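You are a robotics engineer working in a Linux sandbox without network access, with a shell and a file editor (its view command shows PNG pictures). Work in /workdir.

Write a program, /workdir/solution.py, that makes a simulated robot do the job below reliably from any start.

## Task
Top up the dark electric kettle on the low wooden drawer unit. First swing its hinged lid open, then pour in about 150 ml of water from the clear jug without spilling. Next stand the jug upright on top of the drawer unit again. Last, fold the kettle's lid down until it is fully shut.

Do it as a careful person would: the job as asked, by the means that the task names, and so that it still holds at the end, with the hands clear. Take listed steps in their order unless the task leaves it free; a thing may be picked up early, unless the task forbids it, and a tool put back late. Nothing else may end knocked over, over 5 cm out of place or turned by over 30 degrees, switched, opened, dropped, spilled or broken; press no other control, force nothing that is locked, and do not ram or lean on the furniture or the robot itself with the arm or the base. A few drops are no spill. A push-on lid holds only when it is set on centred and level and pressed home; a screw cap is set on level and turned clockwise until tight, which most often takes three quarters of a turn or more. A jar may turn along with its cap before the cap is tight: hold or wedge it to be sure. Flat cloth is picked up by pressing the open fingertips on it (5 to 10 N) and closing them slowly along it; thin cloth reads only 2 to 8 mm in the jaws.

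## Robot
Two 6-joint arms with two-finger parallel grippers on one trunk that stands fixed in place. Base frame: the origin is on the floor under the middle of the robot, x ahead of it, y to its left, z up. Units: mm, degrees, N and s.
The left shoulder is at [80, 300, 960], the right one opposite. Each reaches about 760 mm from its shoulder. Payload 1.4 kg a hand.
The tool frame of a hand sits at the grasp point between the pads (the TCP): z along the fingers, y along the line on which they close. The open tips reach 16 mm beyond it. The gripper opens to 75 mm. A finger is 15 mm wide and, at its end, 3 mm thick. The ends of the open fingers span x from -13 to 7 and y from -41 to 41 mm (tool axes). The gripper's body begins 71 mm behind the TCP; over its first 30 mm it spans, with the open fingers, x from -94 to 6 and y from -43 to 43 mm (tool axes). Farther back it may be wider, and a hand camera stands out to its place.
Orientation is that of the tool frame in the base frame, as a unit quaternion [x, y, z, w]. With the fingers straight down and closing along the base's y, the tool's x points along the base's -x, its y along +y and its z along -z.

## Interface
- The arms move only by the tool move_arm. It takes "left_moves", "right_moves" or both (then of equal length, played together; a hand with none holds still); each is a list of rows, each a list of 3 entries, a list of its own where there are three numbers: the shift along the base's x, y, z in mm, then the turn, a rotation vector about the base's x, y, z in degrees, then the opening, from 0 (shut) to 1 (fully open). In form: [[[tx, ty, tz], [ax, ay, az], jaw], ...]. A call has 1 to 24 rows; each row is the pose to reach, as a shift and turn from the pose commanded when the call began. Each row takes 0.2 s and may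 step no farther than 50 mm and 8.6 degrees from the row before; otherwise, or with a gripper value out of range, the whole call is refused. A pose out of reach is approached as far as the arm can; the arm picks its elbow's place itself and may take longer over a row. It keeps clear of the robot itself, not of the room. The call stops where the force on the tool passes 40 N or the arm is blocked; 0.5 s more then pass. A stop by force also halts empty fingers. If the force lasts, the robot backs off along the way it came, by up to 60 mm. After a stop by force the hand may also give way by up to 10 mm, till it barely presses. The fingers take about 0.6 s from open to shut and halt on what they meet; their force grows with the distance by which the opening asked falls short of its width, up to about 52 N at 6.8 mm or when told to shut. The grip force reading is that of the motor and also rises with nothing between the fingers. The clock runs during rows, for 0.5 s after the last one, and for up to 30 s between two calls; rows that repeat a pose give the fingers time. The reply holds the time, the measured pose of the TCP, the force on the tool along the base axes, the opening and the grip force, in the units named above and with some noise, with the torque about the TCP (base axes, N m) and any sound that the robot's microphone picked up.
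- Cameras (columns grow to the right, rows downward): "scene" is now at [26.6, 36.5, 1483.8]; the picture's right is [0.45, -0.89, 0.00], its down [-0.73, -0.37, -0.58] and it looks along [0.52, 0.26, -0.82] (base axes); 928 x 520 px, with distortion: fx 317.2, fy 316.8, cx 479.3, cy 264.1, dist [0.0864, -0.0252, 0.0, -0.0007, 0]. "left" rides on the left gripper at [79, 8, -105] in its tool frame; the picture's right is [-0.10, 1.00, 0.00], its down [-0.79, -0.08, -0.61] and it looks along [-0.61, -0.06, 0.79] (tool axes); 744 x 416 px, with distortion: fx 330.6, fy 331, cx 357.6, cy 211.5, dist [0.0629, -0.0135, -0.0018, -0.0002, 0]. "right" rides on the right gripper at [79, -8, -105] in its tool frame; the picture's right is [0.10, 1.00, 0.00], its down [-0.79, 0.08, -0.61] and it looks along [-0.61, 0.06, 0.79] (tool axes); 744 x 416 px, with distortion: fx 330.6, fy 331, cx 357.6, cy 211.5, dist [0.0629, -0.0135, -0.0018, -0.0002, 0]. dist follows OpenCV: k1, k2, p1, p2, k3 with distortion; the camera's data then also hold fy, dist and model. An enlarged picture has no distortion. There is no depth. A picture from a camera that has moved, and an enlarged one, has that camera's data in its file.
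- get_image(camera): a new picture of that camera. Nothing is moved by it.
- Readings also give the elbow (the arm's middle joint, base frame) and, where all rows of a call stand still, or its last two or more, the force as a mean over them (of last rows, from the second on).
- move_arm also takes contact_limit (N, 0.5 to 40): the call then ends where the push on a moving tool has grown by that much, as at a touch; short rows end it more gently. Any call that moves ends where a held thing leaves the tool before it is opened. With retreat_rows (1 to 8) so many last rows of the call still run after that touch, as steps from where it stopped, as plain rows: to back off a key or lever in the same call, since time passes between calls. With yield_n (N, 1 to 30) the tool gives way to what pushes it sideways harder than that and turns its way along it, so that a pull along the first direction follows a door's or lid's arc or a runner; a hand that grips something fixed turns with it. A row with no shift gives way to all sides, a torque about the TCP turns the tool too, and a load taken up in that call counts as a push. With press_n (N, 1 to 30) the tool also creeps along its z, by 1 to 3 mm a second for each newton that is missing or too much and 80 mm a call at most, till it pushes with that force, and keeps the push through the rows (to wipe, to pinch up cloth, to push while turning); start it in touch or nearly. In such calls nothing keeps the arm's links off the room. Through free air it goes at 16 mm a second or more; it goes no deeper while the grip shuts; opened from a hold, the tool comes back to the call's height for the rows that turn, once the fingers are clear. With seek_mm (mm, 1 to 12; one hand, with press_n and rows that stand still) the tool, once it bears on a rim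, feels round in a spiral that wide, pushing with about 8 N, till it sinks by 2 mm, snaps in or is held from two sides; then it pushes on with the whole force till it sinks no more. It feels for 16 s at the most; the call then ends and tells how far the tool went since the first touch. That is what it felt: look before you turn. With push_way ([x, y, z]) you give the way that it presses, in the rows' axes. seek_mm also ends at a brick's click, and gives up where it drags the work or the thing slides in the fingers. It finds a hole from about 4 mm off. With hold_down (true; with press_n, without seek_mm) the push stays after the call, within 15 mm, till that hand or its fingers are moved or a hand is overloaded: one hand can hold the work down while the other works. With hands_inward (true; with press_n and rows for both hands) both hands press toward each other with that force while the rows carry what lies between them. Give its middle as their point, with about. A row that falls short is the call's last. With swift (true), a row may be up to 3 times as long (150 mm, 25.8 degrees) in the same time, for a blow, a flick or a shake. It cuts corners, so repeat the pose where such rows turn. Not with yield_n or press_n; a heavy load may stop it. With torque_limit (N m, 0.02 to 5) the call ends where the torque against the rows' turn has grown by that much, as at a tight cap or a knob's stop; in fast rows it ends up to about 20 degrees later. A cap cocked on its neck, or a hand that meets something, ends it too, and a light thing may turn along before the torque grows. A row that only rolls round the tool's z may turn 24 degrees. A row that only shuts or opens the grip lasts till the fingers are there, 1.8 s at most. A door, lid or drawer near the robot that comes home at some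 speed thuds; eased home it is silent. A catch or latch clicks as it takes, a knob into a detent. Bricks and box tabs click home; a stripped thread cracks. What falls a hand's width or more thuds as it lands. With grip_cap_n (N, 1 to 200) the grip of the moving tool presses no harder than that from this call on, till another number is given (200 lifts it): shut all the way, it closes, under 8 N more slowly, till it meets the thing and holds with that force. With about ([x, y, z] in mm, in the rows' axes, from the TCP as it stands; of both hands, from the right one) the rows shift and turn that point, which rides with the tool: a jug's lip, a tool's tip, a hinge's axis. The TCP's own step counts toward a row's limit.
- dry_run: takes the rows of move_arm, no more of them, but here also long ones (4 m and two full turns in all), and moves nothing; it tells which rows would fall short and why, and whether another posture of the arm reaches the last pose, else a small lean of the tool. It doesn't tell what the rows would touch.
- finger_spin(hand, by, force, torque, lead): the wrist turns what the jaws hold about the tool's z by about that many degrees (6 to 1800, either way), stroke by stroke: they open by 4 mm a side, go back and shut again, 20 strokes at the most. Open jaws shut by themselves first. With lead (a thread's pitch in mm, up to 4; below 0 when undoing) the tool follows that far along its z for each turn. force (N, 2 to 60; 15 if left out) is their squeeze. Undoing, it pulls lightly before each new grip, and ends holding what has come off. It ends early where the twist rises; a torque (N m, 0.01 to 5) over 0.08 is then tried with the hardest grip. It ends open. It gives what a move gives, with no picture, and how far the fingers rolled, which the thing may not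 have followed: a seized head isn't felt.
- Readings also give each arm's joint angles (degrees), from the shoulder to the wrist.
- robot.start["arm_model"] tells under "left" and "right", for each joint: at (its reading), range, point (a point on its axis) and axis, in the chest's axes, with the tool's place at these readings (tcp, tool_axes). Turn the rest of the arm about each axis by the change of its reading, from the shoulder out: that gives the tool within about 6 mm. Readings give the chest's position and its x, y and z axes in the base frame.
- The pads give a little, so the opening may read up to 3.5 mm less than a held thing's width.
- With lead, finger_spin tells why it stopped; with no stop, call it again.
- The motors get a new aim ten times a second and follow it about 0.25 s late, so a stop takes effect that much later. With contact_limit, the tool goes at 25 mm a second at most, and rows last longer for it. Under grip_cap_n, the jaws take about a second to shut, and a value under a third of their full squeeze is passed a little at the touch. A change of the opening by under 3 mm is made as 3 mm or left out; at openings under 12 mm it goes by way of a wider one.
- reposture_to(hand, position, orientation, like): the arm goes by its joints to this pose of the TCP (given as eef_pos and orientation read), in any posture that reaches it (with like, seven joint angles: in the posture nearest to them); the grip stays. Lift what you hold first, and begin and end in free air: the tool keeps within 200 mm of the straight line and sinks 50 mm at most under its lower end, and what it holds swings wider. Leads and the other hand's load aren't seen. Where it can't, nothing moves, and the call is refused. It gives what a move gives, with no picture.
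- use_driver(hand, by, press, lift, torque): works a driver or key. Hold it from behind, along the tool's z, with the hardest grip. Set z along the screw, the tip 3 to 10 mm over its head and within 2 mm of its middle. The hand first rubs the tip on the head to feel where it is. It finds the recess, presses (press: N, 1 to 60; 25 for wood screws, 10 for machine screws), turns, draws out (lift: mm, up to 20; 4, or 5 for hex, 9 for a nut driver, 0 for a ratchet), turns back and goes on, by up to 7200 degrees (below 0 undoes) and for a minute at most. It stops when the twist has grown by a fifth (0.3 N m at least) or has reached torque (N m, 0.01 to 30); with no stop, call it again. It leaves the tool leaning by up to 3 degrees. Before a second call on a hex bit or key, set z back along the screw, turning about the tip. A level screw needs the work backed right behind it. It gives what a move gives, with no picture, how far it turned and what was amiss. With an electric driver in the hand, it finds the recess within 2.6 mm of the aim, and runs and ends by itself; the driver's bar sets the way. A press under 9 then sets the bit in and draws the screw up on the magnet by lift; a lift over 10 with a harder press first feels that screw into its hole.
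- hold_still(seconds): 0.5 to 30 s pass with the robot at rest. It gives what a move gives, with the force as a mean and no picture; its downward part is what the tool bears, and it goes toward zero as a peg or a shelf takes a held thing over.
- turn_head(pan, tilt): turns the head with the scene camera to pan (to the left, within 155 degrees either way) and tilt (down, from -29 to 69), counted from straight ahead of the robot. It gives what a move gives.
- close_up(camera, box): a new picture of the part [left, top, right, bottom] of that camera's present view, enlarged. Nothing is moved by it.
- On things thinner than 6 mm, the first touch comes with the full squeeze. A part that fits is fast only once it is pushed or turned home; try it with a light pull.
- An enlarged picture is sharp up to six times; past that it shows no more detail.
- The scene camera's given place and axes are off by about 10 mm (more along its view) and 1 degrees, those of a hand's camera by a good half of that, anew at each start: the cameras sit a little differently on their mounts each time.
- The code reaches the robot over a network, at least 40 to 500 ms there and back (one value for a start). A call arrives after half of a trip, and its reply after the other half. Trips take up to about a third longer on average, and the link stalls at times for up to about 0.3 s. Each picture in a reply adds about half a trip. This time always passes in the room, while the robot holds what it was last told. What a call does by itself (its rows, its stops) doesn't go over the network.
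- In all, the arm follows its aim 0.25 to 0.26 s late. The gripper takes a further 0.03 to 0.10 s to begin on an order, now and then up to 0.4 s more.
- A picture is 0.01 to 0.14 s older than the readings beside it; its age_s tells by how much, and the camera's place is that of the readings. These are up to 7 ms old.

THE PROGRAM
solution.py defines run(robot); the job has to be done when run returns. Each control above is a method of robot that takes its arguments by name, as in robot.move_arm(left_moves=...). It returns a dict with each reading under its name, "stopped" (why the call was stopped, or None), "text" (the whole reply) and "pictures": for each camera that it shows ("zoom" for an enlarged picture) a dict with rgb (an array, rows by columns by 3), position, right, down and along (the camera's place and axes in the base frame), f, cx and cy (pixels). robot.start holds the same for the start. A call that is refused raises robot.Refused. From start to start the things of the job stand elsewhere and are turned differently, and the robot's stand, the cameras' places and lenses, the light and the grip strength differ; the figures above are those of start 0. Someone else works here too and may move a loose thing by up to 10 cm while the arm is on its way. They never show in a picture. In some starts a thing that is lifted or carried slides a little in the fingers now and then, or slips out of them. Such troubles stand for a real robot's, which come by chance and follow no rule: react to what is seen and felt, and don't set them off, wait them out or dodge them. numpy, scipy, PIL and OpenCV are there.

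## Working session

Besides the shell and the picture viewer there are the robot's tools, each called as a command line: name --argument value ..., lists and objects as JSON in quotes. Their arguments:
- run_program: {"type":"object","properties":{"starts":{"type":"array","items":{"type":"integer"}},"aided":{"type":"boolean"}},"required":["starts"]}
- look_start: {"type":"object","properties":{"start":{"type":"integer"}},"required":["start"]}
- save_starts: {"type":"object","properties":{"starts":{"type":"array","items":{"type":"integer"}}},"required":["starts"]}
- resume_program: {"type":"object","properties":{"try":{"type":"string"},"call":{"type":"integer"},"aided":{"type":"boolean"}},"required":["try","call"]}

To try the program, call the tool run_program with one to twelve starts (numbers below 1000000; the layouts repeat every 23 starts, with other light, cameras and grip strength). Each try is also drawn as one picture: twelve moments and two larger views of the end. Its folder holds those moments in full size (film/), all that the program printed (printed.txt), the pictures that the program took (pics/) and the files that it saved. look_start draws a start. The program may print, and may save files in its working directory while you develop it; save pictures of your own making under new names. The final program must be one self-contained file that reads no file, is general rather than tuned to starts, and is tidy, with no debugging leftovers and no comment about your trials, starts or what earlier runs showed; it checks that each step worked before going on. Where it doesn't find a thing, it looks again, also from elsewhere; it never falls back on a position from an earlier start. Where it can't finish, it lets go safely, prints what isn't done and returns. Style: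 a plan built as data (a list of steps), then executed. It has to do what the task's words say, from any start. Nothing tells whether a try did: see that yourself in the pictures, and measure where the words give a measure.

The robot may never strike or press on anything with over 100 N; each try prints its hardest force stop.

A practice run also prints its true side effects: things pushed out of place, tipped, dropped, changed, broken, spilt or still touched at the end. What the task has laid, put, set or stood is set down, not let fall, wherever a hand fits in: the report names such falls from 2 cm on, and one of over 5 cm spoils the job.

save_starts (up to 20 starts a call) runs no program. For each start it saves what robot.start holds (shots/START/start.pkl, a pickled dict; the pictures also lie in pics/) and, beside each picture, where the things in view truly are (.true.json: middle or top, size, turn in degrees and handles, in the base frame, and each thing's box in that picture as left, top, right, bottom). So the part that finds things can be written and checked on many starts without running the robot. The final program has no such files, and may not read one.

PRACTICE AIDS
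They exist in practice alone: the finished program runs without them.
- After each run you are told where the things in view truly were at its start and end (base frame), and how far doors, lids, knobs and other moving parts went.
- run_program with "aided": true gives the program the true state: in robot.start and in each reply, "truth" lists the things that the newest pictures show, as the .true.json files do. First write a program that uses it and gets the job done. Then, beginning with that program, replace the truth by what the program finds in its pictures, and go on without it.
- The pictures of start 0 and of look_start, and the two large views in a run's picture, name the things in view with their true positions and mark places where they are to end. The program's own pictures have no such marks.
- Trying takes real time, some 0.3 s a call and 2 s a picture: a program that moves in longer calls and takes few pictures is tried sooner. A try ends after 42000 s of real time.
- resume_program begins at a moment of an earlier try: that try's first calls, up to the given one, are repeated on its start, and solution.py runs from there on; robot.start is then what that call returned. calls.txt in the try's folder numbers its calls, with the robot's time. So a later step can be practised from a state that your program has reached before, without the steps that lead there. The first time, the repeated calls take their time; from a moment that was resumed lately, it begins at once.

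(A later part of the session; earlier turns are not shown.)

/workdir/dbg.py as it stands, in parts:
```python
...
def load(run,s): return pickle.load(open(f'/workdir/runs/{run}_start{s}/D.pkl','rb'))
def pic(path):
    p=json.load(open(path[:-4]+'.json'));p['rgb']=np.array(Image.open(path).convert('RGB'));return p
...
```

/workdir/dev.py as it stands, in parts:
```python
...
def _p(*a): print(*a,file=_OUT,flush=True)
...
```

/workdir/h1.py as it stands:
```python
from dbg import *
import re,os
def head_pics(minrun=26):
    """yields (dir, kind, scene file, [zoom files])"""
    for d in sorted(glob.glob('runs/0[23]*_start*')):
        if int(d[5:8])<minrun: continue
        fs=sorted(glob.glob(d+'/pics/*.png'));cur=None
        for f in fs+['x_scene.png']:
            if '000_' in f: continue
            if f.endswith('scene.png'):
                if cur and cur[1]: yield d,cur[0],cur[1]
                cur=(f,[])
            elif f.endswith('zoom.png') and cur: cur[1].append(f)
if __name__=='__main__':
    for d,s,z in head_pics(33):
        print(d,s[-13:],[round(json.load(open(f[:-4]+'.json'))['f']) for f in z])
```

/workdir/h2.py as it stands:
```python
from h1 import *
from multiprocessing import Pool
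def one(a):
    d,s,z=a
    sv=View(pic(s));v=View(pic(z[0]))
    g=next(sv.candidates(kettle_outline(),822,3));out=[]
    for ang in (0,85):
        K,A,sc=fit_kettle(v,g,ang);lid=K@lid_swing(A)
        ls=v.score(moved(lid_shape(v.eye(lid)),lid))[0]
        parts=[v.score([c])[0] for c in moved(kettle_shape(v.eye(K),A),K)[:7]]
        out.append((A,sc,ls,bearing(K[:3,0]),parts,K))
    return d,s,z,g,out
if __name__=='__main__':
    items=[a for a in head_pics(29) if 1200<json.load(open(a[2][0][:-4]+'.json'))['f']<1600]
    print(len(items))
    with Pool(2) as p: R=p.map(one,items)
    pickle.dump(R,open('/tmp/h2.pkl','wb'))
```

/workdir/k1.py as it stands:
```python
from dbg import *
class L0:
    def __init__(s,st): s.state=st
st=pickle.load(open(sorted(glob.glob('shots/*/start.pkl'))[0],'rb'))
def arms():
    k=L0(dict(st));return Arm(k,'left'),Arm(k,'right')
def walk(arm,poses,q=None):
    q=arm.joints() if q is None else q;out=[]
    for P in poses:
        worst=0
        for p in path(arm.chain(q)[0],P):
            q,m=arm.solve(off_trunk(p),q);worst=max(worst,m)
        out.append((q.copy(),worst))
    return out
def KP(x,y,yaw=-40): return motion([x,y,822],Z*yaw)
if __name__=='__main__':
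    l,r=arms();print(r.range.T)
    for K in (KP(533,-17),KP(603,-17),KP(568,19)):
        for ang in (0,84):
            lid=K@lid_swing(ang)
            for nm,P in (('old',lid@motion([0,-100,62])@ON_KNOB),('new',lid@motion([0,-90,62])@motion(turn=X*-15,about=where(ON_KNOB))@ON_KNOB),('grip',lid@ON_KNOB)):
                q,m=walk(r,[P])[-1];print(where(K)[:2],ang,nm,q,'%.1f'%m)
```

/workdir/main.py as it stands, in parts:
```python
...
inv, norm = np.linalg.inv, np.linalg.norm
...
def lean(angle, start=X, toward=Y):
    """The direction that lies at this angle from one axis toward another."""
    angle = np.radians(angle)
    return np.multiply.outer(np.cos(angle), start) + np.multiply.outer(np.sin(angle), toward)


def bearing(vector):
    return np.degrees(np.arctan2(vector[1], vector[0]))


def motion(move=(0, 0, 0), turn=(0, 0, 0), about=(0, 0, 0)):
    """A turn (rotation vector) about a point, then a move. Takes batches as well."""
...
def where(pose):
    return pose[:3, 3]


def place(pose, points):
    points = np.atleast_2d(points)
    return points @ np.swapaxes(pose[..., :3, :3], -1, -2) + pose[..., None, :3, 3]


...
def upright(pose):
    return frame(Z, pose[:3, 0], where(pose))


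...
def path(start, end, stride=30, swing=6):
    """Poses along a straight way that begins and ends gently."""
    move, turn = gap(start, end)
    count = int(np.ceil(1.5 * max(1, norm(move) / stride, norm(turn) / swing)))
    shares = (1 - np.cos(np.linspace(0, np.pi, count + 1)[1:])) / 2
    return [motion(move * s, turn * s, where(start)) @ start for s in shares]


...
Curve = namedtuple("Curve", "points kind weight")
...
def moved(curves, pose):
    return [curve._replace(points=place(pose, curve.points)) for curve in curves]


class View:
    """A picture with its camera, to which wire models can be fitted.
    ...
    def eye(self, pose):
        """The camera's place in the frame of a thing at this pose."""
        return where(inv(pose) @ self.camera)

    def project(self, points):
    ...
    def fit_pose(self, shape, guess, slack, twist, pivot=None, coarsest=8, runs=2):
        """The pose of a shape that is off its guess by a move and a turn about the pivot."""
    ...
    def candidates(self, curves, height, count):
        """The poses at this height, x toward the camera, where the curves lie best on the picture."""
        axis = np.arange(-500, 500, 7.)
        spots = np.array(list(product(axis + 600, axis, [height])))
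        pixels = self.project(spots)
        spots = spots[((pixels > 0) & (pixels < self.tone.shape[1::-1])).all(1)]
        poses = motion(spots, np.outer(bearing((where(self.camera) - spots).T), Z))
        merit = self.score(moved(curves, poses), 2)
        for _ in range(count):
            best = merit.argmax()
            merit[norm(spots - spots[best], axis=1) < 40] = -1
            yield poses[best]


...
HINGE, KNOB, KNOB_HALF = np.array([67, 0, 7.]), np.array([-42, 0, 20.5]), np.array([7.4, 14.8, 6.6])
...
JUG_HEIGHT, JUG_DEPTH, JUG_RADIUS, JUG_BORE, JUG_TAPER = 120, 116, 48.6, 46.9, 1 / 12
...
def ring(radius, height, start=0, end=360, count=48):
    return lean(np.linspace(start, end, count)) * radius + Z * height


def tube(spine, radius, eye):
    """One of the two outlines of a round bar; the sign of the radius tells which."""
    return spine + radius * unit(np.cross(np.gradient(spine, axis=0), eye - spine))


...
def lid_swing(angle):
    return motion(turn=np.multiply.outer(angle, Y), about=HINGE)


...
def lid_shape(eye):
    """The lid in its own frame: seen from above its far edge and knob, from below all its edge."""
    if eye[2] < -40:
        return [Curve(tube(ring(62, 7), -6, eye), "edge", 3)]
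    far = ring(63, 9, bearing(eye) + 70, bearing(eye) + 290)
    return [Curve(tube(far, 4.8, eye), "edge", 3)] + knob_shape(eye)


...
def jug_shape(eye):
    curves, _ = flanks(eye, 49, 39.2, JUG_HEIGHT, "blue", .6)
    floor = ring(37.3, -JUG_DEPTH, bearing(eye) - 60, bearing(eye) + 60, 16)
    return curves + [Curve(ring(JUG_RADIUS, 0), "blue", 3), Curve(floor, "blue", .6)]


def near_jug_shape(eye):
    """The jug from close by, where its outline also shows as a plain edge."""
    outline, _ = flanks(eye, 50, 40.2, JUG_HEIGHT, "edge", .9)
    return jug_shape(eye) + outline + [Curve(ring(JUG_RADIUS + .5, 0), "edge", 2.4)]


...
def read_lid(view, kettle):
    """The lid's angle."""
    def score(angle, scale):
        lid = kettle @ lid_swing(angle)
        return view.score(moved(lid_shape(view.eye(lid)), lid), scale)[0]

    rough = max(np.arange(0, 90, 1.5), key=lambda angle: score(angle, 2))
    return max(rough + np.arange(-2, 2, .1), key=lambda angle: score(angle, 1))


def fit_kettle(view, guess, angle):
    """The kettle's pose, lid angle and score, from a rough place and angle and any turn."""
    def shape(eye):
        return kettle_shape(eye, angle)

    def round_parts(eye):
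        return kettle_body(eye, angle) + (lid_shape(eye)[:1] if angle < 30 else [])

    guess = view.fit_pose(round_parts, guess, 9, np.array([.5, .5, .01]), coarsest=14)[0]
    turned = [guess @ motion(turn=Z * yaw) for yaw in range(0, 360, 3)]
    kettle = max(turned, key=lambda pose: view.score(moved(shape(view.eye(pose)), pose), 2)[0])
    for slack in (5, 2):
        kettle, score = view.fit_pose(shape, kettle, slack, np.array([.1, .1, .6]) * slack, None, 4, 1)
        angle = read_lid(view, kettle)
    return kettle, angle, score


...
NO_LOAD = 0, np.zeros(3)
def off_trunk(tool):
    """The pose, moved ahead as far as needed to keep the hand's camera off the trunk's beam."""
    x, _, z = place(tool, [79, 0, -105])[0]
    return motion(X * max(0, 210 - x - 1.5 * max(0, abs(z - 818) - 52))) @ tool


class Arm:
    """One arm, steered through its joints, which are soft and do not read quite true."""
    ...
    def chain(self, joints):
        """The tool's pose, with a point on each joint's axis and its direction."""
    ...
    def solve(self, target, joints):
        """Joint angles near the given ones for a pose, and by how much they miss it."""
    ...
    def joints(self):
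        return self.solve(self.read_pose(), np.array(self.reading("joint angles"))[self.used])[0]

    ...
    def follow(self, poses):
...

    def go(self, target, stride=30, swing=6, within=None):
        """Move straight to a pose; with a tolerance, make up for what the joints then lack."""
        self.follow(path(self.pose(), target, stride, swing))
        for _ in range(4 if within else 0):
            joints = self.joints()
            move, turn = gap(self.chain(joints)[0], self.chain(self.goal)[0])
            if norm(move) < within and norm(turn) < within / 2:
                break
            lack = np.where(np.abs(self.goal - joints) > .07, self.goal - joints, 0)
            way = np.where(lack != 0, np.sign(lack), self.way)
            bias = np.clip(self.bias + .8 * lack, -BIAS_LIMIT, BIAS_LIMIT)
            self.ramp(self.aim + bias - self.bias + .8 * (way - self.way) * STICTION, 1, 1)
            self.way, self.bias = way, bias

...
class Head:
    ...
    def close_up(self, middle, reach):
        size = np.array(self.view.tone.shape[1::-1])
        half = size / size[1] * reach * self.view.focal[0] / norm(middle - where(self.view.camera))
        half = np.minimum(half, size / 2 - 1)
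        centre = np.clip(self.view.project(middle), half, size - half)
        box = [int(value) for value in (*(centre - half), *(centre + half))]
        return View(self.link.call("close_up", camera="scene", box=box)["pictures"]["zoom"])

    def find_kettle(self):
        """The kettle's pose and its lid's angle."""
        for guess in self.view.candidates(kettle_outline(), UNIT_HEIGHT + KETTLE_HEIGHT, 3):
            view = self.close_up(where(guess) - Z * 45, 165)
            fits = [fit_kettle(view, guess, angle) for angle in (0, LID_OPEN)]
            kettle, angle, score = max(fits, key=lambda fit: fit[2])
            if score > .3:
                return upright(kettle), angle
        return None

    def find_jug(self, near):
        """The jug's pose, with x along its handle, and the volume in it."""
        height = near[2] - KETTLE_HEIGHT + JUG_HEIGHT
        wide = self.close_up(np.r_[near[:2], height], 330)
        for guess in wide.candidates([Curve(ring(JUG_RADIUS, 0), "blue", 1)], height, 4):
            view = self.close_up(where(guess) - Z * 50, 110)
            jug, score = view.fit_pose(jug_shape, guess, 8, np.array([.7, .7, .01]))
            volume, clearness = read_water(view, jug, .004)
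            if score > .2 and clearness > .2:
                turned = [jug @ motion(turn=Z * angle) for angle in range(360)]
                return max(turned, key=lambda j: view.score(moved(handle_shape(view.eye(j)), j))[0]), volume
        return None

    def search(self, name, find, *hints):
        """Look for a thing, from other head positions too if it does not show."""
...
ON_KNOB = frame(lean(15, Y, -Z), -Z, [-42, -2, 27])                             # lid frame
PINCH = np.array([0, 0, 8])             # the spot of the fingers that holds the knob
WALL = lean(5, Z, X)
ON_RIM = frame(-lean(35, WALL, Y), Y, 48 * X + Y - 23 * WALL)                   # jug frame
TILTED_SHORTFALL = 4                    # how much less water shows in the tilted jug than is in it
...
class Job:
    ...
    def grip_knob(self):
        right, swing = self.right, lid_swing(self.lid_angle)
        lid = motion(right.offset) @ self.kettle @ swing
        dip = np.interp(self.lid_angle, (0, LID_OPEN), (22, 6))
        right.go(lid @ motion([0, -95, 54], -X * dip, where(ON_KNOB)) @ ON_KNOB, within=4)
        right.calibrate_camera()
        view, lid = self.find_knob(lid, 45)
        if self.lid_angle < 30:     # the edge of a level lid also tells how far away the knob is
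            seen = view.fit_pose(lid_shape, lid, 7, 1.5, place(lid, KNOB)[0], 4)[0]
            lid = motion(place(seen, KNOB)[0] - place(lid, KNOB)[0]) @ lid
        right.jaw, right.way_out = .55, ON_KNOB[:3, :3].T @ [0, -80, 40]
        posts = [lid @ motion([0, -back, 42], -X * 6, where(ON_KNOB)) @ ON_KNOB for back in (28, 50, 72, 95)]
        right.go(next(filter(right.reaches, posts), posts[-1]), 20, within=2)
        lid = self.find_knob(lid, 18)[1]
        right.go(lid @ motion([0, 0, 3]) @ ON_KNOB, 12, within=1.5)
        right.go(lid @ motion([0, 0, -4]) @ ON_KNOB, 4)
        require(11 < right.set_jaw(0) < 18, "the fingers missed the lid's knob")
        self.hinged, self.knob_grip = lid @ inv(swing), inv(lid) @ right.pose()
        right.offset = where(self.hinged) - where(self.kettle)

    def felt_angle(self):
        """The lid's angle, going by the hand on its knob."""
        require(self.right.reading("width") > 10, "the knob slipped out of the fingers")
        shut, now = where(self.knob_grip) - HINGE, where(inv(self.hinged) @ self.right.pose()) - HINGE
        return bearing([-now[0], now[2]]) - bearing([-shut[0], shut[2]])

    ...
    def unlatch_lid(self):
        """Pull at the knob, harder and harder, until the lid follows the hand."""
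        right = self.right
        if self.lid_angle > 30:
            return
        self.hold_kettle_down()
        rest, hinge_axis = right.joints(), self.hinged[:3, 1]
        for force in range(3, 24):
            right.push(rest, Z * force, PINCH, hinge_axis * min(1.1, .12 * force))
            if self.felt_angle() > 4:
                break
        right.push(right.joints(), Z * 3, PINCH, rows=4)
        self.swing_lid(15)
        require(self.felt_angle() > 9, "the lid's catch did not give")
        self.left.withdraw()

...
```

```bash
cd /workdir && python - <<'E'
s=open('main.py').read()
s=s.replace('tube(ring(62, 7), -6, eye)','tube(ring(65, 6), -3.3, eye)')
s=s.replace('''    """The lid's angle."""
    def score(angle, scale):''','''    """The lid's angle, and how clearly the lid shows there."""
    def score(angle, scale):''')
s=s.replace('''    return max(rough + np.arange(-2, 2, .1), key=lambda angle: score(angle, 1))
''','''    best = max(rough + np.arange(-2, 2, .1), key=lambda angle: score(angle, 1))
    return best, score(best, 1)
''')
s=s.replace('''moved(shape(view.eye(pose)), pose), 2)[0])
    for slack in (5, 2):''','''moved(shape(view.eye(pose)), pose), 4)[0])
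    for slack in (5, 2):''')
s=s.replace('''        angle = read_lid(view, kettle)
    return kettle, angle, score''','''        angle, clearness = read_lid(view, kettle)
    return kettle, angle, score + clearness - (.2 if angle < 30 else 0)  # an open mouth resembles a shut lid''')
open('main.py','w').write(s)
E
export OMP_NUM_THREADS=1 OPENBLAS_NUM_THREADS=1; python h2.py; cat > h5.py <<'E'
from dbg import *
R=pickle.load(open('/tmp/h2.pkl','rb'))
last=None
for d,s,z,g,(a,b) in R:
    if d!=last: print('\n'+d[5:],end=' ');last=d
    w,l=(a,b) if a[1]>b[1] else (b,a)
    print('| %.0f y%.0f %02.0f:%02.0f'%(w[0],w[3],100*w[1],100*l[1]),end=' ')
E
python h5.py
```

```text
132

029_start39 | -1 y-36 74:49 | 82 y-38 87:45 | 83 y-39 74:41 | 82 y-38 79:32 | 82 y-38 82:42 | -2 y-35 72:47 
029_start40 | 0 y-39 79:46 | 80 y-42 95:46 | 80 y-42 95:48 | 80 y-42 89:39 | 0 y-40 76:55 
029_start41 | -0 y-37 77:47 | 83 y-35 92:55 | 83 y-36 90:49 | 83 y-36 91:52 | 0 y-34 79:52 
029_start42 | -0 y-36 78:50 | 85 y-34 84:45 
029_start43 | 0 y-40 78:57 | 85 y-40 85:38 | 85 y-40 83:42 | 85 y-40 85:37 | 0 y-37 76:48 
029_start44 | -0 y-38 76:52 | 85 y-38 88:48 | 85 y-38 82:38 | 85 y-38 83:38 | 0 y-36 78:48 
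029_start45 | -0 y-38 70:45 | 85 y-39 81:34 | 85 y-39 82:30 | 85 y-38 79:31 | -0 y-37 72:45 
030_start28 | -0 y-38 75:47 | 82 y-38 92:52 | 81 y-37 80:49 | 81 y-37 91:47 | 0 y-36 78:46 
030_start31 | -0 y-37 72:47 | 85 y-37 86:46 | 85 y-37 87:49 | 85 y-37 86:48 | 0 y-36 77:49 
030_start35 | -0 y-37 78:47 | 85 y-37 86:36 | 85 y-37 85:36 | 85 y-37 86:47 | 85 y-37 79:48 | 85 y-37 82:40 | -0 y-34 73:45 
030_start42 | -0 y-36 75:49 | 85 y-35 83:45 
031_start42 | -0 y-36 77:53 | 85 y-34 86:45 
032_start47 | 0 y-40 84:52 | 85 y-42 86:45 | 85 y-42 79:50 | 84 y-41 83:39 | -0 y-37 78:49 
032_start49 | 0 y-39 77:50 | 85 y-40 80:47 | 85 y-40 78:47 | 85 y-40 77:34 | 0 y-38 79:52 
032_start50 | 0 y-39 80:46 | 82 y-40 85:38 | 82 y-40 86:39 | 82 y-40 85:30 | 0 y-39 80:52 
032_start51 | 0 y-39 77:46 | 81 y-38 74:46 | 80 y-38 72:48 | 80 y-38 71:45 | 0 y-38 79:44 
032_start53 | 0 y-39 74:46 | 82 y-39 65:38 | 85 y-41 75:34 | 85 y-39 78:48 | 0 y-38 76:47 
032_start58 | 0 y-39 74:44 | 85 y-39 83:43 | 85 y-39 84:45 | 85 y-39 75:42 | 0 y-38 72:46 
032_start65 | -0 y-37 78:51 | 85 y-37 84:52 | 85 y-37 82:51 | 85 y-37 75:49 
032_start66 | 0 y-40 85:59 | 85 y-42 90:54 | 85 y-42 90:55 | 85 y-42 89:49 | 81 y-42 87:53 | 0 y-40 81:47 
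033_start65 | -0 y-37 80:54 | 85 y-36 90:54 | 85 y-37 83:41 | 85 y-37 76:41 | 0 y-32 75:50 
033_start66 | 0 y-40 85:53 | 85 y-41 93:47 | 85 y-41 94:44 | 85 y-41 87:41 | 0 y-38 80:47 
033_start70 | -0 y-38 77:50 | 0 y-34 77:50 | 0 y-31 78:49 | 0 y-30 77:52 | 0 y-28 79:50 | 84 y-29 77:53 | 84 y-29 74:39 | 85 y-29 70:34 | 84 y-29 69:35 
033_start76 | -0 y-37 78:54 | 84 y-40 91:44 | 83 y-40 87:38 | 88 y-85 49:34 | 84 y-40 71:30 | 85 y-39 69:25 | 83 y-40 85:36 | -0 y-35 75:50 
033_start88 | 0 y-40 82:56 | 85 y-40 90:58 | 85 y-41 86:40 | 85 y-41 85:41 | 1 y-40 72:59 | 0 y-39 80:61 
033_start89 | -0 y-37 74:48 | 85 y-36 85:42 | 85 y-36 86:42 | 85 y-37 76:42 | 0 y-33 76:44 
```

```bash
cd /workdir && cat > h6.py <<'E'
from h1 import *
from multiprocessing import Pool
def one(a):
    d,s,z=a
    wide=View(pic(z[0]));v=View(pic(z[-1]))
    R=[r for r in pickle.load(open('/tmp/h2.pkl','rb')) if r[0]==d];K=R[0][4][0][5];h=K[2,3]-102
    g=next(v.candidates([Curve(ring(JUG_RADIUS,0),'blue',1)],h,1))
    ray=v.camera[:3,:3]@np.r_[(np.array([464,260])-v.centre)/v.focal,1];c=where(v.camera)+ray*(h-50-v.camera[2,3])/ray[2]
    jug,sc=v.fit_pose(jug_shape,motion(c+50*Z),8,np.array([.7,.7,.01]))
    if sc<.3: return None
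    eye=np.array([480,0,760.]);out=[]
    rim=[Curve(ring(JUG_RADIUS,0),'blue',1)]
    for nm,cur,scale,step in (('rim',rim,2,7),('rim4',rim,2,4),('jug',jug_shape(eye),2,4),('near',near_jug_shape(eye),2,4),('jug1',jug_shape(eye),1,2.5)):
        ax=np.arange(-400,400,step);sp=np.array(list(product(ax+600,ax,[h])));px=wide.project(sp);sp=sp[((px>0)&(px<wide.tone.shape[1::-1])).all(1)]
        m=np.concatenate([wide.score(moved(cur,motion(q,np.outer(bearing((where(wide.camera)-q).T),Z))),scale) for q in np.array_split(sp,8)])
        near=norm(wide.project(sp)-wide.project(where(jug)),axis=1)<12
        out.append(m[near].max()/m[norm(wide.project(sp)-wide.project(where(jug)),axis=1)>30].max())
    return d,sc,out
if __name__=='__main__':
    items=[a for a in head_pics(29) if json.load(open(a[2][0][:-4]+'.json'))['f']<900]
    with Pool(2) as p: R=[r for r in p.map(one,items) if r]
    A=np.array([r[2] for r in R]);np.set_printoptions(precision=2)
    print(len(A),np.sort(A,0)[:8].T,np.median(A,0),min(r[1] for r in R))
E
export OMP_NUM_THREADS=1 OPENBLAS_NUM_THREADS=1; time python h6.py
```

```text
54 [[0.6  0.61 0.65 0.7  0.71 0.74 0.75 0.75]
 [0.73 0.76 0.77 0.84 0.84 0.86 0.88 0.89]
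 [0.99 1.01 1.05 1.11 1.11 1.14 1.16 1.2 ]
 [1.4  1.43 1.44 1.46 1.53 1.58 1.58 1.59]
 [1.01 1.12 1.14 1.16 1.24 1.25 1.25 1.3 ]] [1.   1.18 1.55 1.87 1.68] 0.36996639028960077
real	0m55.561s
user	1m35.989s
sys	0m7.236s
```

```bash
cd /workdir && python - <<'E'
import glob,re,numpy as np
A=[]
for f in sorted(glob.glob('runs/0[23]*_start*/log.txt')):
    if int(f[5:8])<29: continue
    o=[]
    for x in open(f):
        if x.startswith(('<< grip_knob','<< unlatch','<< raise','<< lid_is_open True','<< lower','<< press','<< lid_is_shut True')):
            m=re.search(r'K (\S+) \S+ \S+ t(\d+) y(\S+)',x);o.append(float(m.group(3))+40);kx=m.group(1)
    print(f[5:17].split('/')[0],kx,o)
    if len(o)==8:A.append(o)
print(np.mean(A,0).round(1),np.std(A,0).round(1))
E
cat > k9.py <<'E'
from k1 import *
l,r=arms()
for K,dx,dy in ((KP(533,-17),-70,0),(KP(610,-17,-35),0,0),(KP(568,19),-35,35)):
  for ang in (0,85):
    lid=K@lid_swing(ang);P=lid@motion([0,-95,54],-X*np.interp(ang,(0,85),(22,6)),where(ON_KNOB))@ON_KNOB
    for P in (P,lid@motion([0,-80,40])@ON_KNOB):
      q0=walk(r,[r.park])[0][0];q1=walk(r,[P],q0)[0][0]
      for nm in ('cart','joint'):
        q=q0;pts=[];cam=[];j5=[]
        for s,p in zip(np.linspace(0,1,len(path(r.park,P))),path(r.park,P)):
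            q=r.solve(off_trunk(p),q)[0] if nm=='cart' else q0+(q1-q0)*s
            T,ps,_=r.chain(q);pts+=[*ps[3:],*place(T,[[0,0,16],[79,0,-105],[-94,0,-85]])];cam.append(norm(where(off_trunk(T))-where(T)));j5.append(q[4])
        pts=np.array(pts)
        def cyl(c,top,rad): return np.hypot(np.maximum(norm(pts[:,:2]-c,axis=1)-rad,0),np.maximum(pts[:,2]-top,0)).min()
        print(where(K)[:2],ang,nm,'cup %.0f kettle %.0f lid %.0f lamp %.0f trunk %.0f zmin %.0f j5 %.0f'%(cyl([771+dx,-403+dy],900,45),cyl(where(K)[:2],850,70),norm(pts[:,None]-place(lid,ring(68,7))[None],axis=2).min(),norm(pts-[965+dx,-188+dy,1045],axis=1).min(),max(cam),pts[:,2].min(),min(j5)))
E
python k9.py
```

```text
029_start39 551.0 [1.0, 1.0, 1.0, 2.0, 2.0, 2.0, 2.0, 2.0]
029_start40 585.0 [0.0, -1.0, -2.0, -2.0, -2.0, -2.0, -2.0, -2.0]
029_start41 552.0 [2.0, 3.0, 5.0, 5.0, 5.0, 6.0, 6.0, 6.0]
029_start42 624.0 [3.0, 4.0, 5.0, 6.0]
029_start43 622.0 [0.0, 1.0, 0.0, 0.0, 0.0, 1.0, 2.0, 2.0]
029_start44 552.0 [1.0, 2.0, 3.0, 3.0, 3.0, 3.0, 4.0, 4.0]
029_start45 551.0 [1.0, 1.0, 2.0, 2.0, 2.0, 2.0, 2.0, 2.0]
030_start28 552.0 [2.0, 4.0, 3.0, 3.0, 3.0, 3.0, 3.0, 3.0]
030_start31 552.0 [0.0, 2.0, 4.0, 4.0, 4.0, 3.0, 3.0, 3.0]
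030_start35 552.0 [1.0, 2.0, 3.0, 3.0, 3.0, 3.0, 3.0, 3.0]
030_start42 623.0 [2.0, 3.0, 4.0, 4.0]
031_start42 623.0 [3.0, 4.0, 5.0, 5.0]
032_start47 621.0 [0.0, -1.0, 0.0, 0.0, 0.0, 0.0, 0.0, 0.0]
032_start49 551.0 [0.0, 0.0, 0.0, 0.0, 1.0, 1.0, 1.0, 1.0]
032_start50 551.0 [2.0, 2.0, -2.0, -1.0, -1.0, 0.0, 0.0, 0.0]
032_start51 551.0 [0.0, 2.0, 1.0, 1.0, 1.0, 1.0, 1.0, 1.0]
032_start53 586.0 [0.0, 1.0, -1.0, 0.0, 0.0, 1.0, 1.0, 1.0]
032_start58 551.0 [0.0, 0.0, 1.0, 1.0, 1.0, 1.0, 1.0, 1.0]
032_start65 623.0 [2.0, 3.0, 5.0, 5.0]
032_start66 621.0 [0.0, 0.0, -1.0, -1.0, -1.0, 0.0, 1.0, 1.0]
033_start65 623.0 [3.0, 4.0, 4.0, 4.0, 5.0, 4.0, 4.0, 4.0]
033_start66 622.0 [0.0, 1.0, 1.0, 1.0, 1.0, 2.0, 2.0, 2.0]
033_start70 623.0 [1.0, 5.0, 8.0, 10.0, 12.0, 12.0, 11.0, 11.0]
033_start76 586.0 [1.0, 2.0, 0.0, 1.0, 1.0, 2.0, 2.0, 2.0]
033_start88 621.0 [0.0, 0.0, 0.0, 0.0, 0.0, -1.0, 0.0, 0.0, 0.0, 0.0]
033_start89 623.0 [3.0, 4.0, 4.0, 4.0, 4.0, 5.0, 5.0, 5.0]
[0.9 1.7 1.6 1.9 2.1 2.4 2.5 2.5] [1.  1.6 2.5 2.6 2.9 2.8 2.6 2.6]
[533. -17.] 0 cart cup 260 kettle 50 lid 70 lamp 447 trunk 0 zmin 893 j5 71
[533. -17.] 0 joint cup 257 kettle 49 lid 68 lamp 420 trunk 0 zmin 881 j5 71
[533. -17.] 0 cart cup 260 kettle 36 lid 57 lamp 454 trunk 0 zmin 840 j5 65
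[533. -17.] 0 joint cup 241 kettle 18 lid 36 lamp 405 trunk 0 zmin 840 j5 65
[533. -17.] 85 cart cup 106 kettle 123 lid 72 lamp 295 trunk 0 zmin 928 j5 14
[533. -17.] 85 joint cup 106 kettle 123 lid 72 lamp 292 trunk 0 zmin 894 j5 14
[533. -17.] 85 cart cup 122 kettle 111 lid 56 lamp 303 trunk 0 zmin 928 j5 21
[533. -17.] 85 joint cup 118 kettle 111 lid 57 lamp 299 trunk 0 zmin 888 j5 22
[610. -17.] 0 cart cup 318 kettle 50 lid 70 lamp 464 trunk 0 zmin 893 j5 62
[610. -17.] 0 joint cup 301 kettle 50 lid 70 lamp 447 trunk 0 zmin 885 j5 62
[610. -17.] 0 cart cup 318 kettle 36 lid 57 lamp 478 trunk 0 zmin 840 j5 54
[610. -17.] 0 joint cup 280 kettle 30 lid 49 lamp 437 trunk 0 zmin 840 j5 54
[610. -17.] 85 cart cup 103 kettle 123 lid 70 lamp 265 trunk 0 zmin 928 j5 10
[610. -17.] 85 joint cup 103 kettle 123 lid 72 lamp 262 trunk 0 zmin 913 j5 10
[610. -17.] 85 cart cup 117 kettle 111 lid 53 lamp 274 trunk 0 zmin 928 j5 17
[610. -17.] 85 joint cup 117 kettle 111 lid 57 lamp 273 trunk 0 zmin 904 j5 18
[568.  19.] 0 cart cup 280 kettle 50 lid 70 lamp 468 trunk 0 zmin 893 j5 73
[568.  19.] 0 joint cup 267 kettle 50 lid 70 lamp 435 trunk 0 zmin 882 j5 73
[568.  19.] 0 cart cup 280 kettle 36 lid 57 lamp 481 trunk 0 zmin 840 j5 68
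[568.  19.] 0 joint cup 248 kettle 24 lid 43 lamp 423 trunk 0 zmin 840 j5 68
[568.  19.] 85 cart cup 106 kettle 123 lid 72 lamp 295 trunk 0 zmin 928 j5 18
[568.  19.] 85 joint cup 106 kettle 123 lid 72 lamp 294 trunk 0 zmin 897 j5 18
[568.  19.] 85 cart cup 123 kettle 111 lid 57 lamp 302 trunk 0 zmin 928 j5 25
[568.  19.] 85 joint cup 118 kettle 111 lid 57 lamp 302 trunk 0 zmin 891 j5 26
```

```bash
cd /workdir && python - <<'E'
s=open('main.py').read()
def rep(a,b):
    global s
    assert s.count(a)==1,(a,s.count(a))
    s=s.replace(a,b)
rep("axis = np.arange(-500, 500, 7.)","axis = np.arange(-500, 500, 4.)")
rep("merit = self.score(moved(curves, poses), 2)\n","merit = np.concatenate([self.score(moved(curves, part), 2) for part in np.array_split(poses, 16)])\n")
rep('''def near_jug_shape(eye):
    """The jug from close by, where its outline also shows as a plain edge."""''','''def outlined_jug_shape(eye):
    """The jug with its outline as a plain edge too, which shows where the bluish line is faint."""''')
s=s.replace('near_jug_shape','outlined_jug_shape')
rep("wide.candidates([Curve(ring(JUG_RADIUS, 0), \"blue\", 1)], height, 4)","wide.candidates(outlined_jug_shape(900 * lean(58, X, Z)), height, 3)")
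rep("self.close_up(where(guess) - Z * 45, 165)","self.close_up(where(guess) - Z * 12, 190)")
rep('''            if score > .3:
                return upright(kettle), angle''','''            if score > .6:
                return upright(kettle), angle''')
rep("if score > .2 and clearness > .2:","if score > .24 and clearness > .2:")
rep('''            if self.felt_angle() > 4:
''','''            if self.felt_angle() > 2.5 + .3 * force:     # more than the arm itself bends
''')
rep('''            lid = motion(place(seen, KNOB)[0] - place(lid, KNOB)[0]) @ lid
''','''            lid = motion(place(seen, KNOB)[0] - knob, Z * TOWARD_ARM, knob) @ lid
''')
rep('''            seen = view.fit_pose(lid_shape, lid, 7, 1.5, place(lid, KNOB)[0], 4)[0]
''','''            knob = place(lid, KNOB)[0]
            seen = view.fit_pose(lid_shape, lid, 7, 1.5, knob, 4)[0]
''')
rep('''WALL = lean(5, Z, X)
''','''TOWARD_ARM = -2.5                       # the kettle swivels with the rising lid: let that be into reach
WALL = lean(5, Z, X)
''')
rep('''    def go(self, target, stride=30, swing=6, within=None):
        """Move straight to a pose; with a tolerance, make up for what the joints then lack."""
        self.follow(path(self.pose(), target, stride, swing))
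''','''    def route(self, target, stride, swing):
        """The straight way to a pose. Where that is out of reach, an empty hand goes by its joints."""
        poses, worst = path(self.pose(), target, stride, swing), 0
        start = end = self.joints() + self.skew
        for pose in poses:
            end, miss = self.solve(pose, end)
            worst = max(worst, miss)
        if worst < 1 or self.load is not NO_LOAD:
            return poses
        return [self.chain(joints)[0] for joints in np.linspace(start, end, len(poses) + 1)[1:]]

    def go(self, target, stride=30, swing=6, within=None):
        """Move to a pose; with a tolerance, make up for what the joints then lack."""
        self.follow(self.route(target, stride, swing))
''')
open('main.py','w').write(s)
t=open('sl.py').read().replace('near_jug_shape','outlined_jug_shape');open('sl.py','w').write(t)
d=open('dev.py').read()+'''
_rt=Arm.route
def _rt2(self,target,*a):
    r=_rt(self,target,*a);c=path(self.pose(),target,*a)
    dev=max(norm(where(p)-where(q)) for p,q in zip(r,c))
    if dev>.01: _p('   by joints',self.side,'end miss %.1f'%norm(where(r[-1])-where(target)))
    return r
Arm.route=_rt2
_fkk=fit_kettle
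def fit_kettle(*a):
    r=_fkk(*a);_p('   kettle angle %.1f merit %.2f yaw %.1f'%(r[1],r[2],bearing(r[0][:3,0])));return r
'''
open('dev.py','w').write(d)
E
cat main.py dev.py > solution.py; python -c "import main"; awk 'length>110' main.py
```

```text
(no output)
```

run_program --starts '[70,76,89,42,74,81]' --aided true

```text
start 70: the program ran to its end; ended at 244 s after 138 calls; force stops 0; side effects: none; picture: runs/034_start70/film.png
truly, at the start (base frame, mm): kettle lid middle [603.0, -17.0, 830.0], turned to -0.0 degrees (shut 0.0, open 85.0); water jug middle [459.0, 77.0, 660.0], turned -139.0 degrees; electric kettle middle [621.0, -32.0, 719.0], turned -40.0 degrees; pedestal top top [678.0, 49.0, 600.0], turned -45.0 degrees; tissue pack middle [661.0, 187.0, 761.0], turned -137.0 degrees; tissue pack middle [661.0, 187.0, 726.0], turned -133.0 degrees; tissue pack middle [661.0, 187.0, 691.0], turned -137.0 degrees; tissue pack middle [661.0, 187.0, 656.0], turned -133.0 degrees; clear tub middle [668.0, 202.0, 670.0], turned -135.0 degrees; cup lid middle [771.0, -403.0, 894.0], turned -135.0 degrees; takeaway cup middle [771.0, -403.0, 805.0], turned -135.0 degrees; pedestal key middle [621.0, -234.0, 538.0], turned -135.0 degrees; pedestal lock middle [636.0, -222.0, 538.0], turned to 90.0 degrees (shut 0.0, open 90.0); small card box middle [827.0, -304.0, 767.0], turned -105.0 degrees; kettle base middle [605.0, -18.0, 611.0], turned -40.0 degrees
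truly, at the end (base frame, mm): kettle lid middle [603.0, -16.0, 830.0], turned to -0.0 degrees (shut 0.0, open 85.0); water jug middle [477.0, 65.0, 660.0], turned -141.0 degrees; electric kettle middle [621.0, -32.0, 720.0], turned -40.0 degrees; tissue pack middle [661.0, 187.0, 761.0], turned -137.0 degrees; tissue pack middle [661.0, 187.0, 726.0], turned -133.0 degrees; tissue pack middle [661.0, 187.0, 691.0], turned -137.0 degrees; tissue pack middle [661.0, 187.0, 656.0], turned -133.0 degrees; clear tub middle [668.0, 202.0, 670.0], turned -135.0 degrees; cup lid middle [771.0, -403.0, 894.0], turned -135.0 degrees
truly, parts that move: kettle lid turns from 0 (shut) to 85 (open) degrees: -0 at the start, -0 to 84.5 on the way, -0 at the end; pedestal lock turns from 0 (shut) to 90 (open) degrees: 90 at the start, 90 to 90 on the way, 90 at the end; pedestal top drawer slides from 0 (shut) to 330 (open) mm: 0 at the start, 0 to 0 on the way, 0 at the end; desk lamp power button slides from 0 (shut) to 2 (open) mm: -0 at the start, -0 to -0 on the way, -0 at the end; desk lamp head turns from 0 (shut) to 60 (open) degrees: 48 at the start, 48 to 48 on the way, 48 at the end; pedestal middle drawer slides from 0 (shut) to 330 (open) mm: 0 at the start, 0 to 0 on the way, 0 at the end
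Done: about 148 ml poured, the jug stands, the lid is shut.

start 76: the program ran to its end; ended at 221 s after 134 calls; force stops 0; side effects: none; picture: runs/034_start76/film.png
truly, at the start (base frame, mm): kettle lid middle [568.0, 19.0, 830.0], turned to -0.0 degrees (shut 0.0, open 85.0); water jug middle [431.0, 117.0, 660.0], turned 40.0 degrees; electric kettle middle [586.0, 4.0, 719.0], turned -40.0 degrees; tissue pack middle [626.0, 223.0, 761.0], turned -137.0 degrees; tissue pack middle [626.0, 223.0, 726.0], turned -133.0 degrees; tissue pack middle [626.0, 223.0, 691.0], turned -137.0 degrees; tissue pack middle [626.0, 223.0, 656.0], turned -133.0 degrees; clear tub middle [633.0, 237.0, 670.0], turned -135.0 degrees; cup lid middle [735.0, -368.0, 894.0], turned -135.0 degrees; takeaway cup middle [735.0, -368.0, 805.0], turned -135.0 degrees; pedestal key middle [586.0, -199.0, 538.0], turned -135.0 degrees; small card box middle [792.0, -269.0, 767.0], turned -105.0 degrees; pedestal lock middle [601.0, -187.0, 538.0], turned to 90.0 degrees (shut 0.0, open 90.0); kettle base middle [569.0, 18.0, 611.0], turned -40.0 degrees
truly, at the end (base frame, mm): kettle lid middle [568.0, 18.0, 830.0], turned to -0.0 degrees (shut 0.0, open 85.0); water jug middle [455.0, 107.0, 660.0], turned 44.0 degrees; electric kettle middle [586.0, 4.0, 719.0], turned -40.0 degrees; tissue pack middle [626.0, 223.0, 761.0], turned -137.0 degrees; tissue pack middle [626.0, 223.0, 726.0], turned -133.0 degrees; tissue pack middle [626.0, 223.0, 691.0], turned -137.0 degrees; cup lid middle [735.0, -368.0, 894.0], turned -135.0 degrees; tissue pack middle [626.0, 223.0, 656.0], turned -133.0 degrees; clear tub middle [633.0, 237.0, 670.0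], turned -135.0 degrees; takeaway cup middle [735.0, -368.0, 805.0], turned -135.0 degrees; tissue pack middle [626.0, 223.0, 621.0], turned -137.0 degrees
truly, parts that move: kettle lid turns from 0 (shut) to 85 (open) degrees: -0 at the start, -0 to 85 on the way, -0 at the end; pedestal lock turns from 0 (shut) to 90 (open) degrees: 90 at the start, 90 to 90 on the way, 90 at the end; kettle switch turns from 0 (shut) to 14 (open) degrees: 0 at the start, 0 to 0 on the way, 0 at the end; pedestal top drawer slides from 0 (shut) to 330 (open) mm: 0 at the start, 0 to 0 on the way, 0 at the end; desk lamp head turns from 0 (shut) to 60 (open) degrees: 48 at the start, 48 to 48 on the way, 48 at the end; desk lamp power button slides from 0 (shut) to 2 (open) mm: -0 at the start, -0 to -0 on the way, -0 at the end; pedestal middle drawer slides from 0 (shut) to 330 (open) mm: 0 at the start, 0 to 0 on the way, 0 at the end
Done: about 152 ml poured, the jug stands, the lid is shut.

start 89: the program ran to its end; ended at 219 s after 129 calls; force stops 0; side effects: none; picture: runs/034_start89/film.png
truly, at the start (base frame, mm): kettle lid middle [603.0, -17.0, 830.0], turned to -0.0 degrees (shut 0.0, open 85.0); water jug middle [490.0, 105.0, 660.0], turned -129.0 degrees; electric kettle middle [621.0, -32.0, 719.0], turned -40.0 degrees; tissue pack middle [661.0, 187.0, 761.0], turned -137.0 degrees; tissue pack middle [661.0, 187.0, 726.0], turned -133.0 degrees; tissue pack middle [661.0, 187.0, 691.0], turned -137.0 degrees; tissue pack middle [661.0, 187.0, 656.0], turned -133.0 degrees; clear tub middle [668.0, 202.0, 670.0], turned -135.0 degrees; cup lid middle [771.0, -403.0, 894.0], turned -135.0 degrees; tissue pack middle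 [661.0, 187.0, 621.0], turned -137.0 degrees; takeaway cup middle [771.0, -403.0, 805.0], turned -135.0 degrees; pedestal key middle [621.0, -234.0, 538.0], turned -135.0 degrees; pedestal lock middle [636.0, -222.0, 538.0], turned to 90.0 degrees (shut 0.0, open 90.0); small card box middle [827.0, -304.0, 767.0], turned -105.0 degrees; kettle base middle [605.0, -18.0, 611.0], turned -40.0 degrees
truly, at the end (base frame, mm): kettle lid middle [605.0, -16.0, 830.0], turned to -0.0 degrees (shut 0.0, open 85.0); water jug middle [511.0, 89.0, 660.0], turned -120.0 degrees; electric kettle middle [621.0, -32.0, 719.0], turned -40.0 degrees; tissue pack middle [661.0, 187.0, 761.0], turned -137.0 degrees; tissue pack middle [661.0, 187.0, 726.0], turned -133.0 degrees; tissue pack middle [661.0, 187.0, 691.0], turned -137.0 degrees; tissue pack middle [661.0, 187.0, 656.0], turned -133.0 degrees; clear tub middle [668.0, 202.0, 670.0], turned -135.0 degrees; cup lid middle [771.0, -403.0, 894.0], turned -135.0 degrees; tissue pack middle [661.0, 187.0, 621.0], turned -137.0 degrees; takeaway cup middle [771.0, -403.0, 805.0], turned -135.0 degrees
truly, parts that move: kettle lid turns from 0 (shut) to 85 (open) degrees: -0 at the start, -0 to 85 on the way, -0 at the end; pedestal lock turns from 0 (shut) to 90 (open) degrees: 90 at the start, 90 to 90 on the way, 90 at the end; pedestal top drawer slides from 0 (shut) to 330 (open) mm: 0 at the start, 0 to 0 on the way, 0 at the end; desk lamp head turns from 0 (shut) to 60 (open) degrees: 48 at the start, 48 to 48 on the way, 48 at the end; desk lamp power button slides from 0 (shut) to 2 (open) mm: -0 at the start, -0 to -0 on the way, -0 at the end; pedestal middle drawer slides from 0 (shut) to 330 (open)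 mm: 0 at the start, 0 to 0 on the way, 0 at the end
Done: about 150 ml poured, the jug stands, the lid is shut.

start 42: the program ran to its end; ended at 269 s after 139 calls; force stops 0; side effects: none; picture: runs/034_start42/film.png
truly, at the start (base frame, mm): kettle lid middle [603.0, -17.0, 830.0], turned to -0.0 degrees (shut 0.0, open 85.0); water jug middle [441.0, 64.0, 660.0], turned -136.0 degrees; electric kettle middle [621.0, -32.0, 719.0], turned -40.0 degrees; pedestal top top [678.0, 49.0, 600.0], turned -45.0 degrees; tissue pack middle [661.0, 187.0, 761.0], turned -137.0 degrees; tissue pack middle [661.0, 187.0, 726.0], turned -133.0 degrees; tissue pack middle [661.0, 187.0, 691.0], turned -137.0 degrees; tissue pack middle [661.0, 187.0, 656.0], turned -133.0 degrees; clear tub middle [668.0, 202.0, 670.0], turned -135.0 degrees; cup lid middle [771.0, -403.0, 894.0], turned -135.0 degrees; takeaway cup middle [771.0, -403.0, 805.0], turned -135.0 degrees; pedestal key middle [621.0, -234.0, 538.0], turned -135.0 degrees; pedestal lock middle [636.0, -222.0, 538.0], turned to 90.0 degrees (shut 0.0, open 90.0); kettle base middle [605.0, -18.0, 611.0], turned -40.0 degrees; small card box middle [827.0, -304.0, 767.0], turned -105.0 degrees
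truly, at the end (base frame, mm): kettle lid middle [604.0, -16.0, 830.0], turned to -0.0 degrees (shut 0.0, open 85.0); water jug middle [465.0, 50.0, 660.0], turned -134.0 degrees; electric kettle middle [623.0, -31.0, 719.0], turned -36.0 degrees; pedestal top top [678.0, 49.0, 600.0], turned -45.0 degrees; tissue pack middle [661.0, 187.0, 761.0], turned -137.0 degrees; tissue pack middle [661.0, 187.0, 726.0], turned -133.0 degrees; tissue pack middle [661.0, 187.0, 691.0], turned -137.0 degrees; cup lid middle [771.0, -403.0, 894.0], turned -135.0 degrees; tissue pack middle [661.0, 187.0, 656.0], turned -133.0 degrees; clear tub middle [668.0, 202.0, 670.0], turned -135.0 degrees; takeaway cup middle [771.0, -403.0, 805.0], turned -135.0 degrees
truly, parts that move: kettle lid turns from 0 (shut) to 85 (open) degrees: -0 at the start, -0 to 85 on the way, -0 at the end; pedestal lock turns from 0 (shut) to 90 (open) degrees: 90 at the start, 90 to 90 on the way, 90 at the end; pedestal top drawer slides from 0 (shut) to 330 (open) mm: 0 at the start, 0 to 0 on the way, 0 at the end; desk lamp power button slides from 0 (shut) to 2 (open) mm: -0 at the start, -0 to -0 on the way, -0 at the end; desk lamp head turns from 0 (shut) to 60 (open) degrees: 48 at the start, 48 to 48 on the way, 48 at the end; pedestal middle drawer slides from 0 (shut) to 330 (open) mm: 0 at the start, 0 to 0 on the way, 0 at the end
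Done: about 155 ml poured, the jug stands, the lid is shut.

start 74: the program ran to its end; ended at 242 s after 135 calls; force stops 0; side effects: none; picture: runs/034_start74/film.png
truly, at the start (base frame, mm): kettle lid middle [533.0, -17.0, 830.0], turned to -0.0 degrees (shut 0.0, open 85.0); water jug middle [425.0, 110.0, 660.0], turned -136.0 degrees; electric kettle middle [551.0, -32.0, 719.0], turned -40.0 degrees; pedestal top top [607.0, 49.0, 600.0], turned -45.0 degrees; tissue pack middle [590.0, 187.0, 761.0], turned -137.0 degrees; tissue pack middle [590.0, 187.0, 726.0], turned -133.0 degrees; tissue pack middle [590.0, 187.0, 691.0], turned -137.0 degrees; cup lid middle [700.0, -403.0, 894.0], turned -135.0 degrees; tissue pack middle [590.0, 187.0, 656.0], turned -133.0 degrees; clear tub middle [598.0, 202.0, 670.0], turned -135.0 degrees; takeaway cup middle [700.0, -403.0, 805.0], turned -135.0 degrees; tissue pack middle [590.0, 187.0, 621.0], turned -137.0 degrees; small card box middle [757.0, -304.0, 767.0], turned -105.0 degrees; pedestal key middle [550.0, -234.0, 538.0], turned -135.0 degrees; kettle switch middle [617.0, -88.0, 639.0], turned to 0.0 degrees (shut 0.0, open 14.0); pedestal lock middle [565.0, -222.0, 538.0], turned to 90.0 degrees (shut 0.0, open 90.0)
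truly, at the end (base frame, mm): kettle lid middle [534.0, -16.0, 830.0], turned to -0.0 degrees (shut 0.0, open 85.0); water jug middle [445.0, 95.0, 660.0], turned -131.0 degrees; electric kettle middle [551.0, -31.0, 719.0], turned -39.0 degrees; tissue pack middle [591.0, 191.0, 761.0], turned -139.0 degrees; tissue pack middle [591.0, 191.0, 726.0], turned -135.0 degrees; tissue pack middle [591.0, 191.0, 691.0], turned -139.0 degrees; cup lid middle [700.0, -403.0, 894.0], turned -135.0 degrees; tissue pack middle [591.0, 191.0, 656.0], turned -135.0 degrees; clear tub middle [598.0, 206.0, 670.0], turned -137.0 degrees; takeaway cup middle [700.0, -403.0, 805.0], turned -135.0 degrees; tissue pack middle [591.0, 191.0, 621.0], turned -139.0 degrees; small card box middle [757.0, -304.0, 767.0], turned -105.0 degrees
truly, parts that move: kettle lid turns from 0 (shut) to 85 (open) degrees: -0 at the start, -0 to 85 on the way, -0 at the end; kettle switch turns from 0 (shut) to 14 (open) degrees: 0 at the start, 0 to 0 on the way, 0 at the end; pedestal lock turns from 0 (shut) to 90 (open) degrees: 90 at the start, 90 to 90 on the way, 90 at the end; pedestal top drawer slides from 0 (shut) to 330 (open) mm: 0 at the start, 0 to 0 on the way, 0 at the end; desk lamp head turns from 0 (shut) to 60 (open) degrees: 48 at the start, 48 to 48 on the way, 48 at the end; desk lamp power button slides from 0 (shut) to 2 (open) mm: -0 at the start, -0 to -0 on the way, -0 at the end; pedestal middle drawer slides from 0 (shut) to 330 (open) mm: 0 at the start, 0 to 0 on the way, 0 at the end
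Done: about 157 ml poured, the jug stands, the lid is shut.

start 81: the program ran to its end; ended at 227 s after 130 calls; force stops 0; side effects: none; picture: runs/034_start81/film.png
truly, at the start (base frame, mm): kettle lid middle [533.0, -17.0, 830.0], turned to -0.0 degrees (shut 0.0, open 85.0); water jug middle [422.0, 113.0, 660.0], turned 47.0 degrees; electric kettle middle [551.0, -32.0, 719.0], turned -40.0 degrees; tissue pack middle [590.0, 187.0, 761.0], turned -137.0 degrees; tissue pack middle [590.0, 187.0, 726.0], turned -133.0 degrees; tissue pack middle [590.0, 187.0, 691.0], turned -137.0 degrees; tissue pack middle [590.0, 187.0, 656.0], turned -133.0 degrees; cup lid middle [700.0, -403.0, 894.0], turned -135.0 degrees; clear tub middle [598.0, 202.0, 670.0], turned -135.0 degrees; takeaway cup middle [700.0, -403.0, 805.0], turned -135.0 degrees; tissue pack middle [590.0, 187.0, 621.0], turned -137.0 degrees; small card box middle [757.0, -304.0, 767.0], turned -105.0 degrees; pedestal key middle [550.0, -234.0, 538.0], turned -135.0 degrees; pedestal lock middle [565.0, -222.0, 538.0], turned to 90.0 degrees (shut 0.0, open 90.0); kettle switch middle [617.0, -88.0, 639.0], turned to 0.0 degrees (shut 0.0, open 14.0); kettle base middle [534.0, -18.0, 611.0], turned -40.0 degrees
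truly, at the end (base frame, mm): kettle lid middle [534.0, -17.0, 830.0], turned to -0.0 degrees (shut 0.0, open 85.0); water jug middle [441.0, 98.0, 660.0], turned 46.0 degrees; electric kettle middle [550.0, -32.0, 719.0], turned -41.0 degrees; tissue pack middle [590.0, 187.0, 761.0], turned -137.0 degrees; tissue pack middle [590.0, 187.0, 726.0], turned -133.0 degrees; tissue pack middle [590.0, 187.0, 691.0], turned -137.0 degrees; cup lid middle [700.0, -403.0, 894.0], turned -135.0 degrees; tissue pack middle [590.0, 187.0, 656.0], turned -133.0 degrees; takeaway cup middle [700.0, -403.0, 805.0], turned -135.0 degrees; clear tub middle [598.0, 202.0, 670.0], turned -135.0 degrees; tissue pack middle [590.0, 187.0, 621.0], turned -137.0 degrees; small card box middle [757.0, -304.0, 767.0], turned -105.0 degrees
truly, parts that move: kettle lid turns from 0 (shut) to 85 (open) degrees: -0 at the start, -0 to 85 on the way, -0 at the end; pedestal lock turns from 0 (shut) to 90 (open) degrees: 90 at the start, 90 to 90 on the way, 90 at the end; kettle switch turns from 0 (shut) to 14 (open) degrees: 0 at the start, 0 to 0 on the way, 0 at the end; pedestal top drawer slides from 0 (shut) to 330 (open) mm: 0 at the start, 0 to 0 on the way, 0 at the end; desk lamp head turns from 0 (shut) to 60 (open) degrees: 48 at the start, 48 to 48 on the way, 48 at the end; desk lamp power button slides from 0 (shut) to 2 (open) mm: -0 at the start, -0 to -0 on the way, -0 at the end; pedestal middle drawer slides from 0 (shut) to 330 (open) mm: 0 at the start, 0 to 0 on the way, 0 at the end
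Done: about 146 ml poured, the jug stands, the lid is shut.
```

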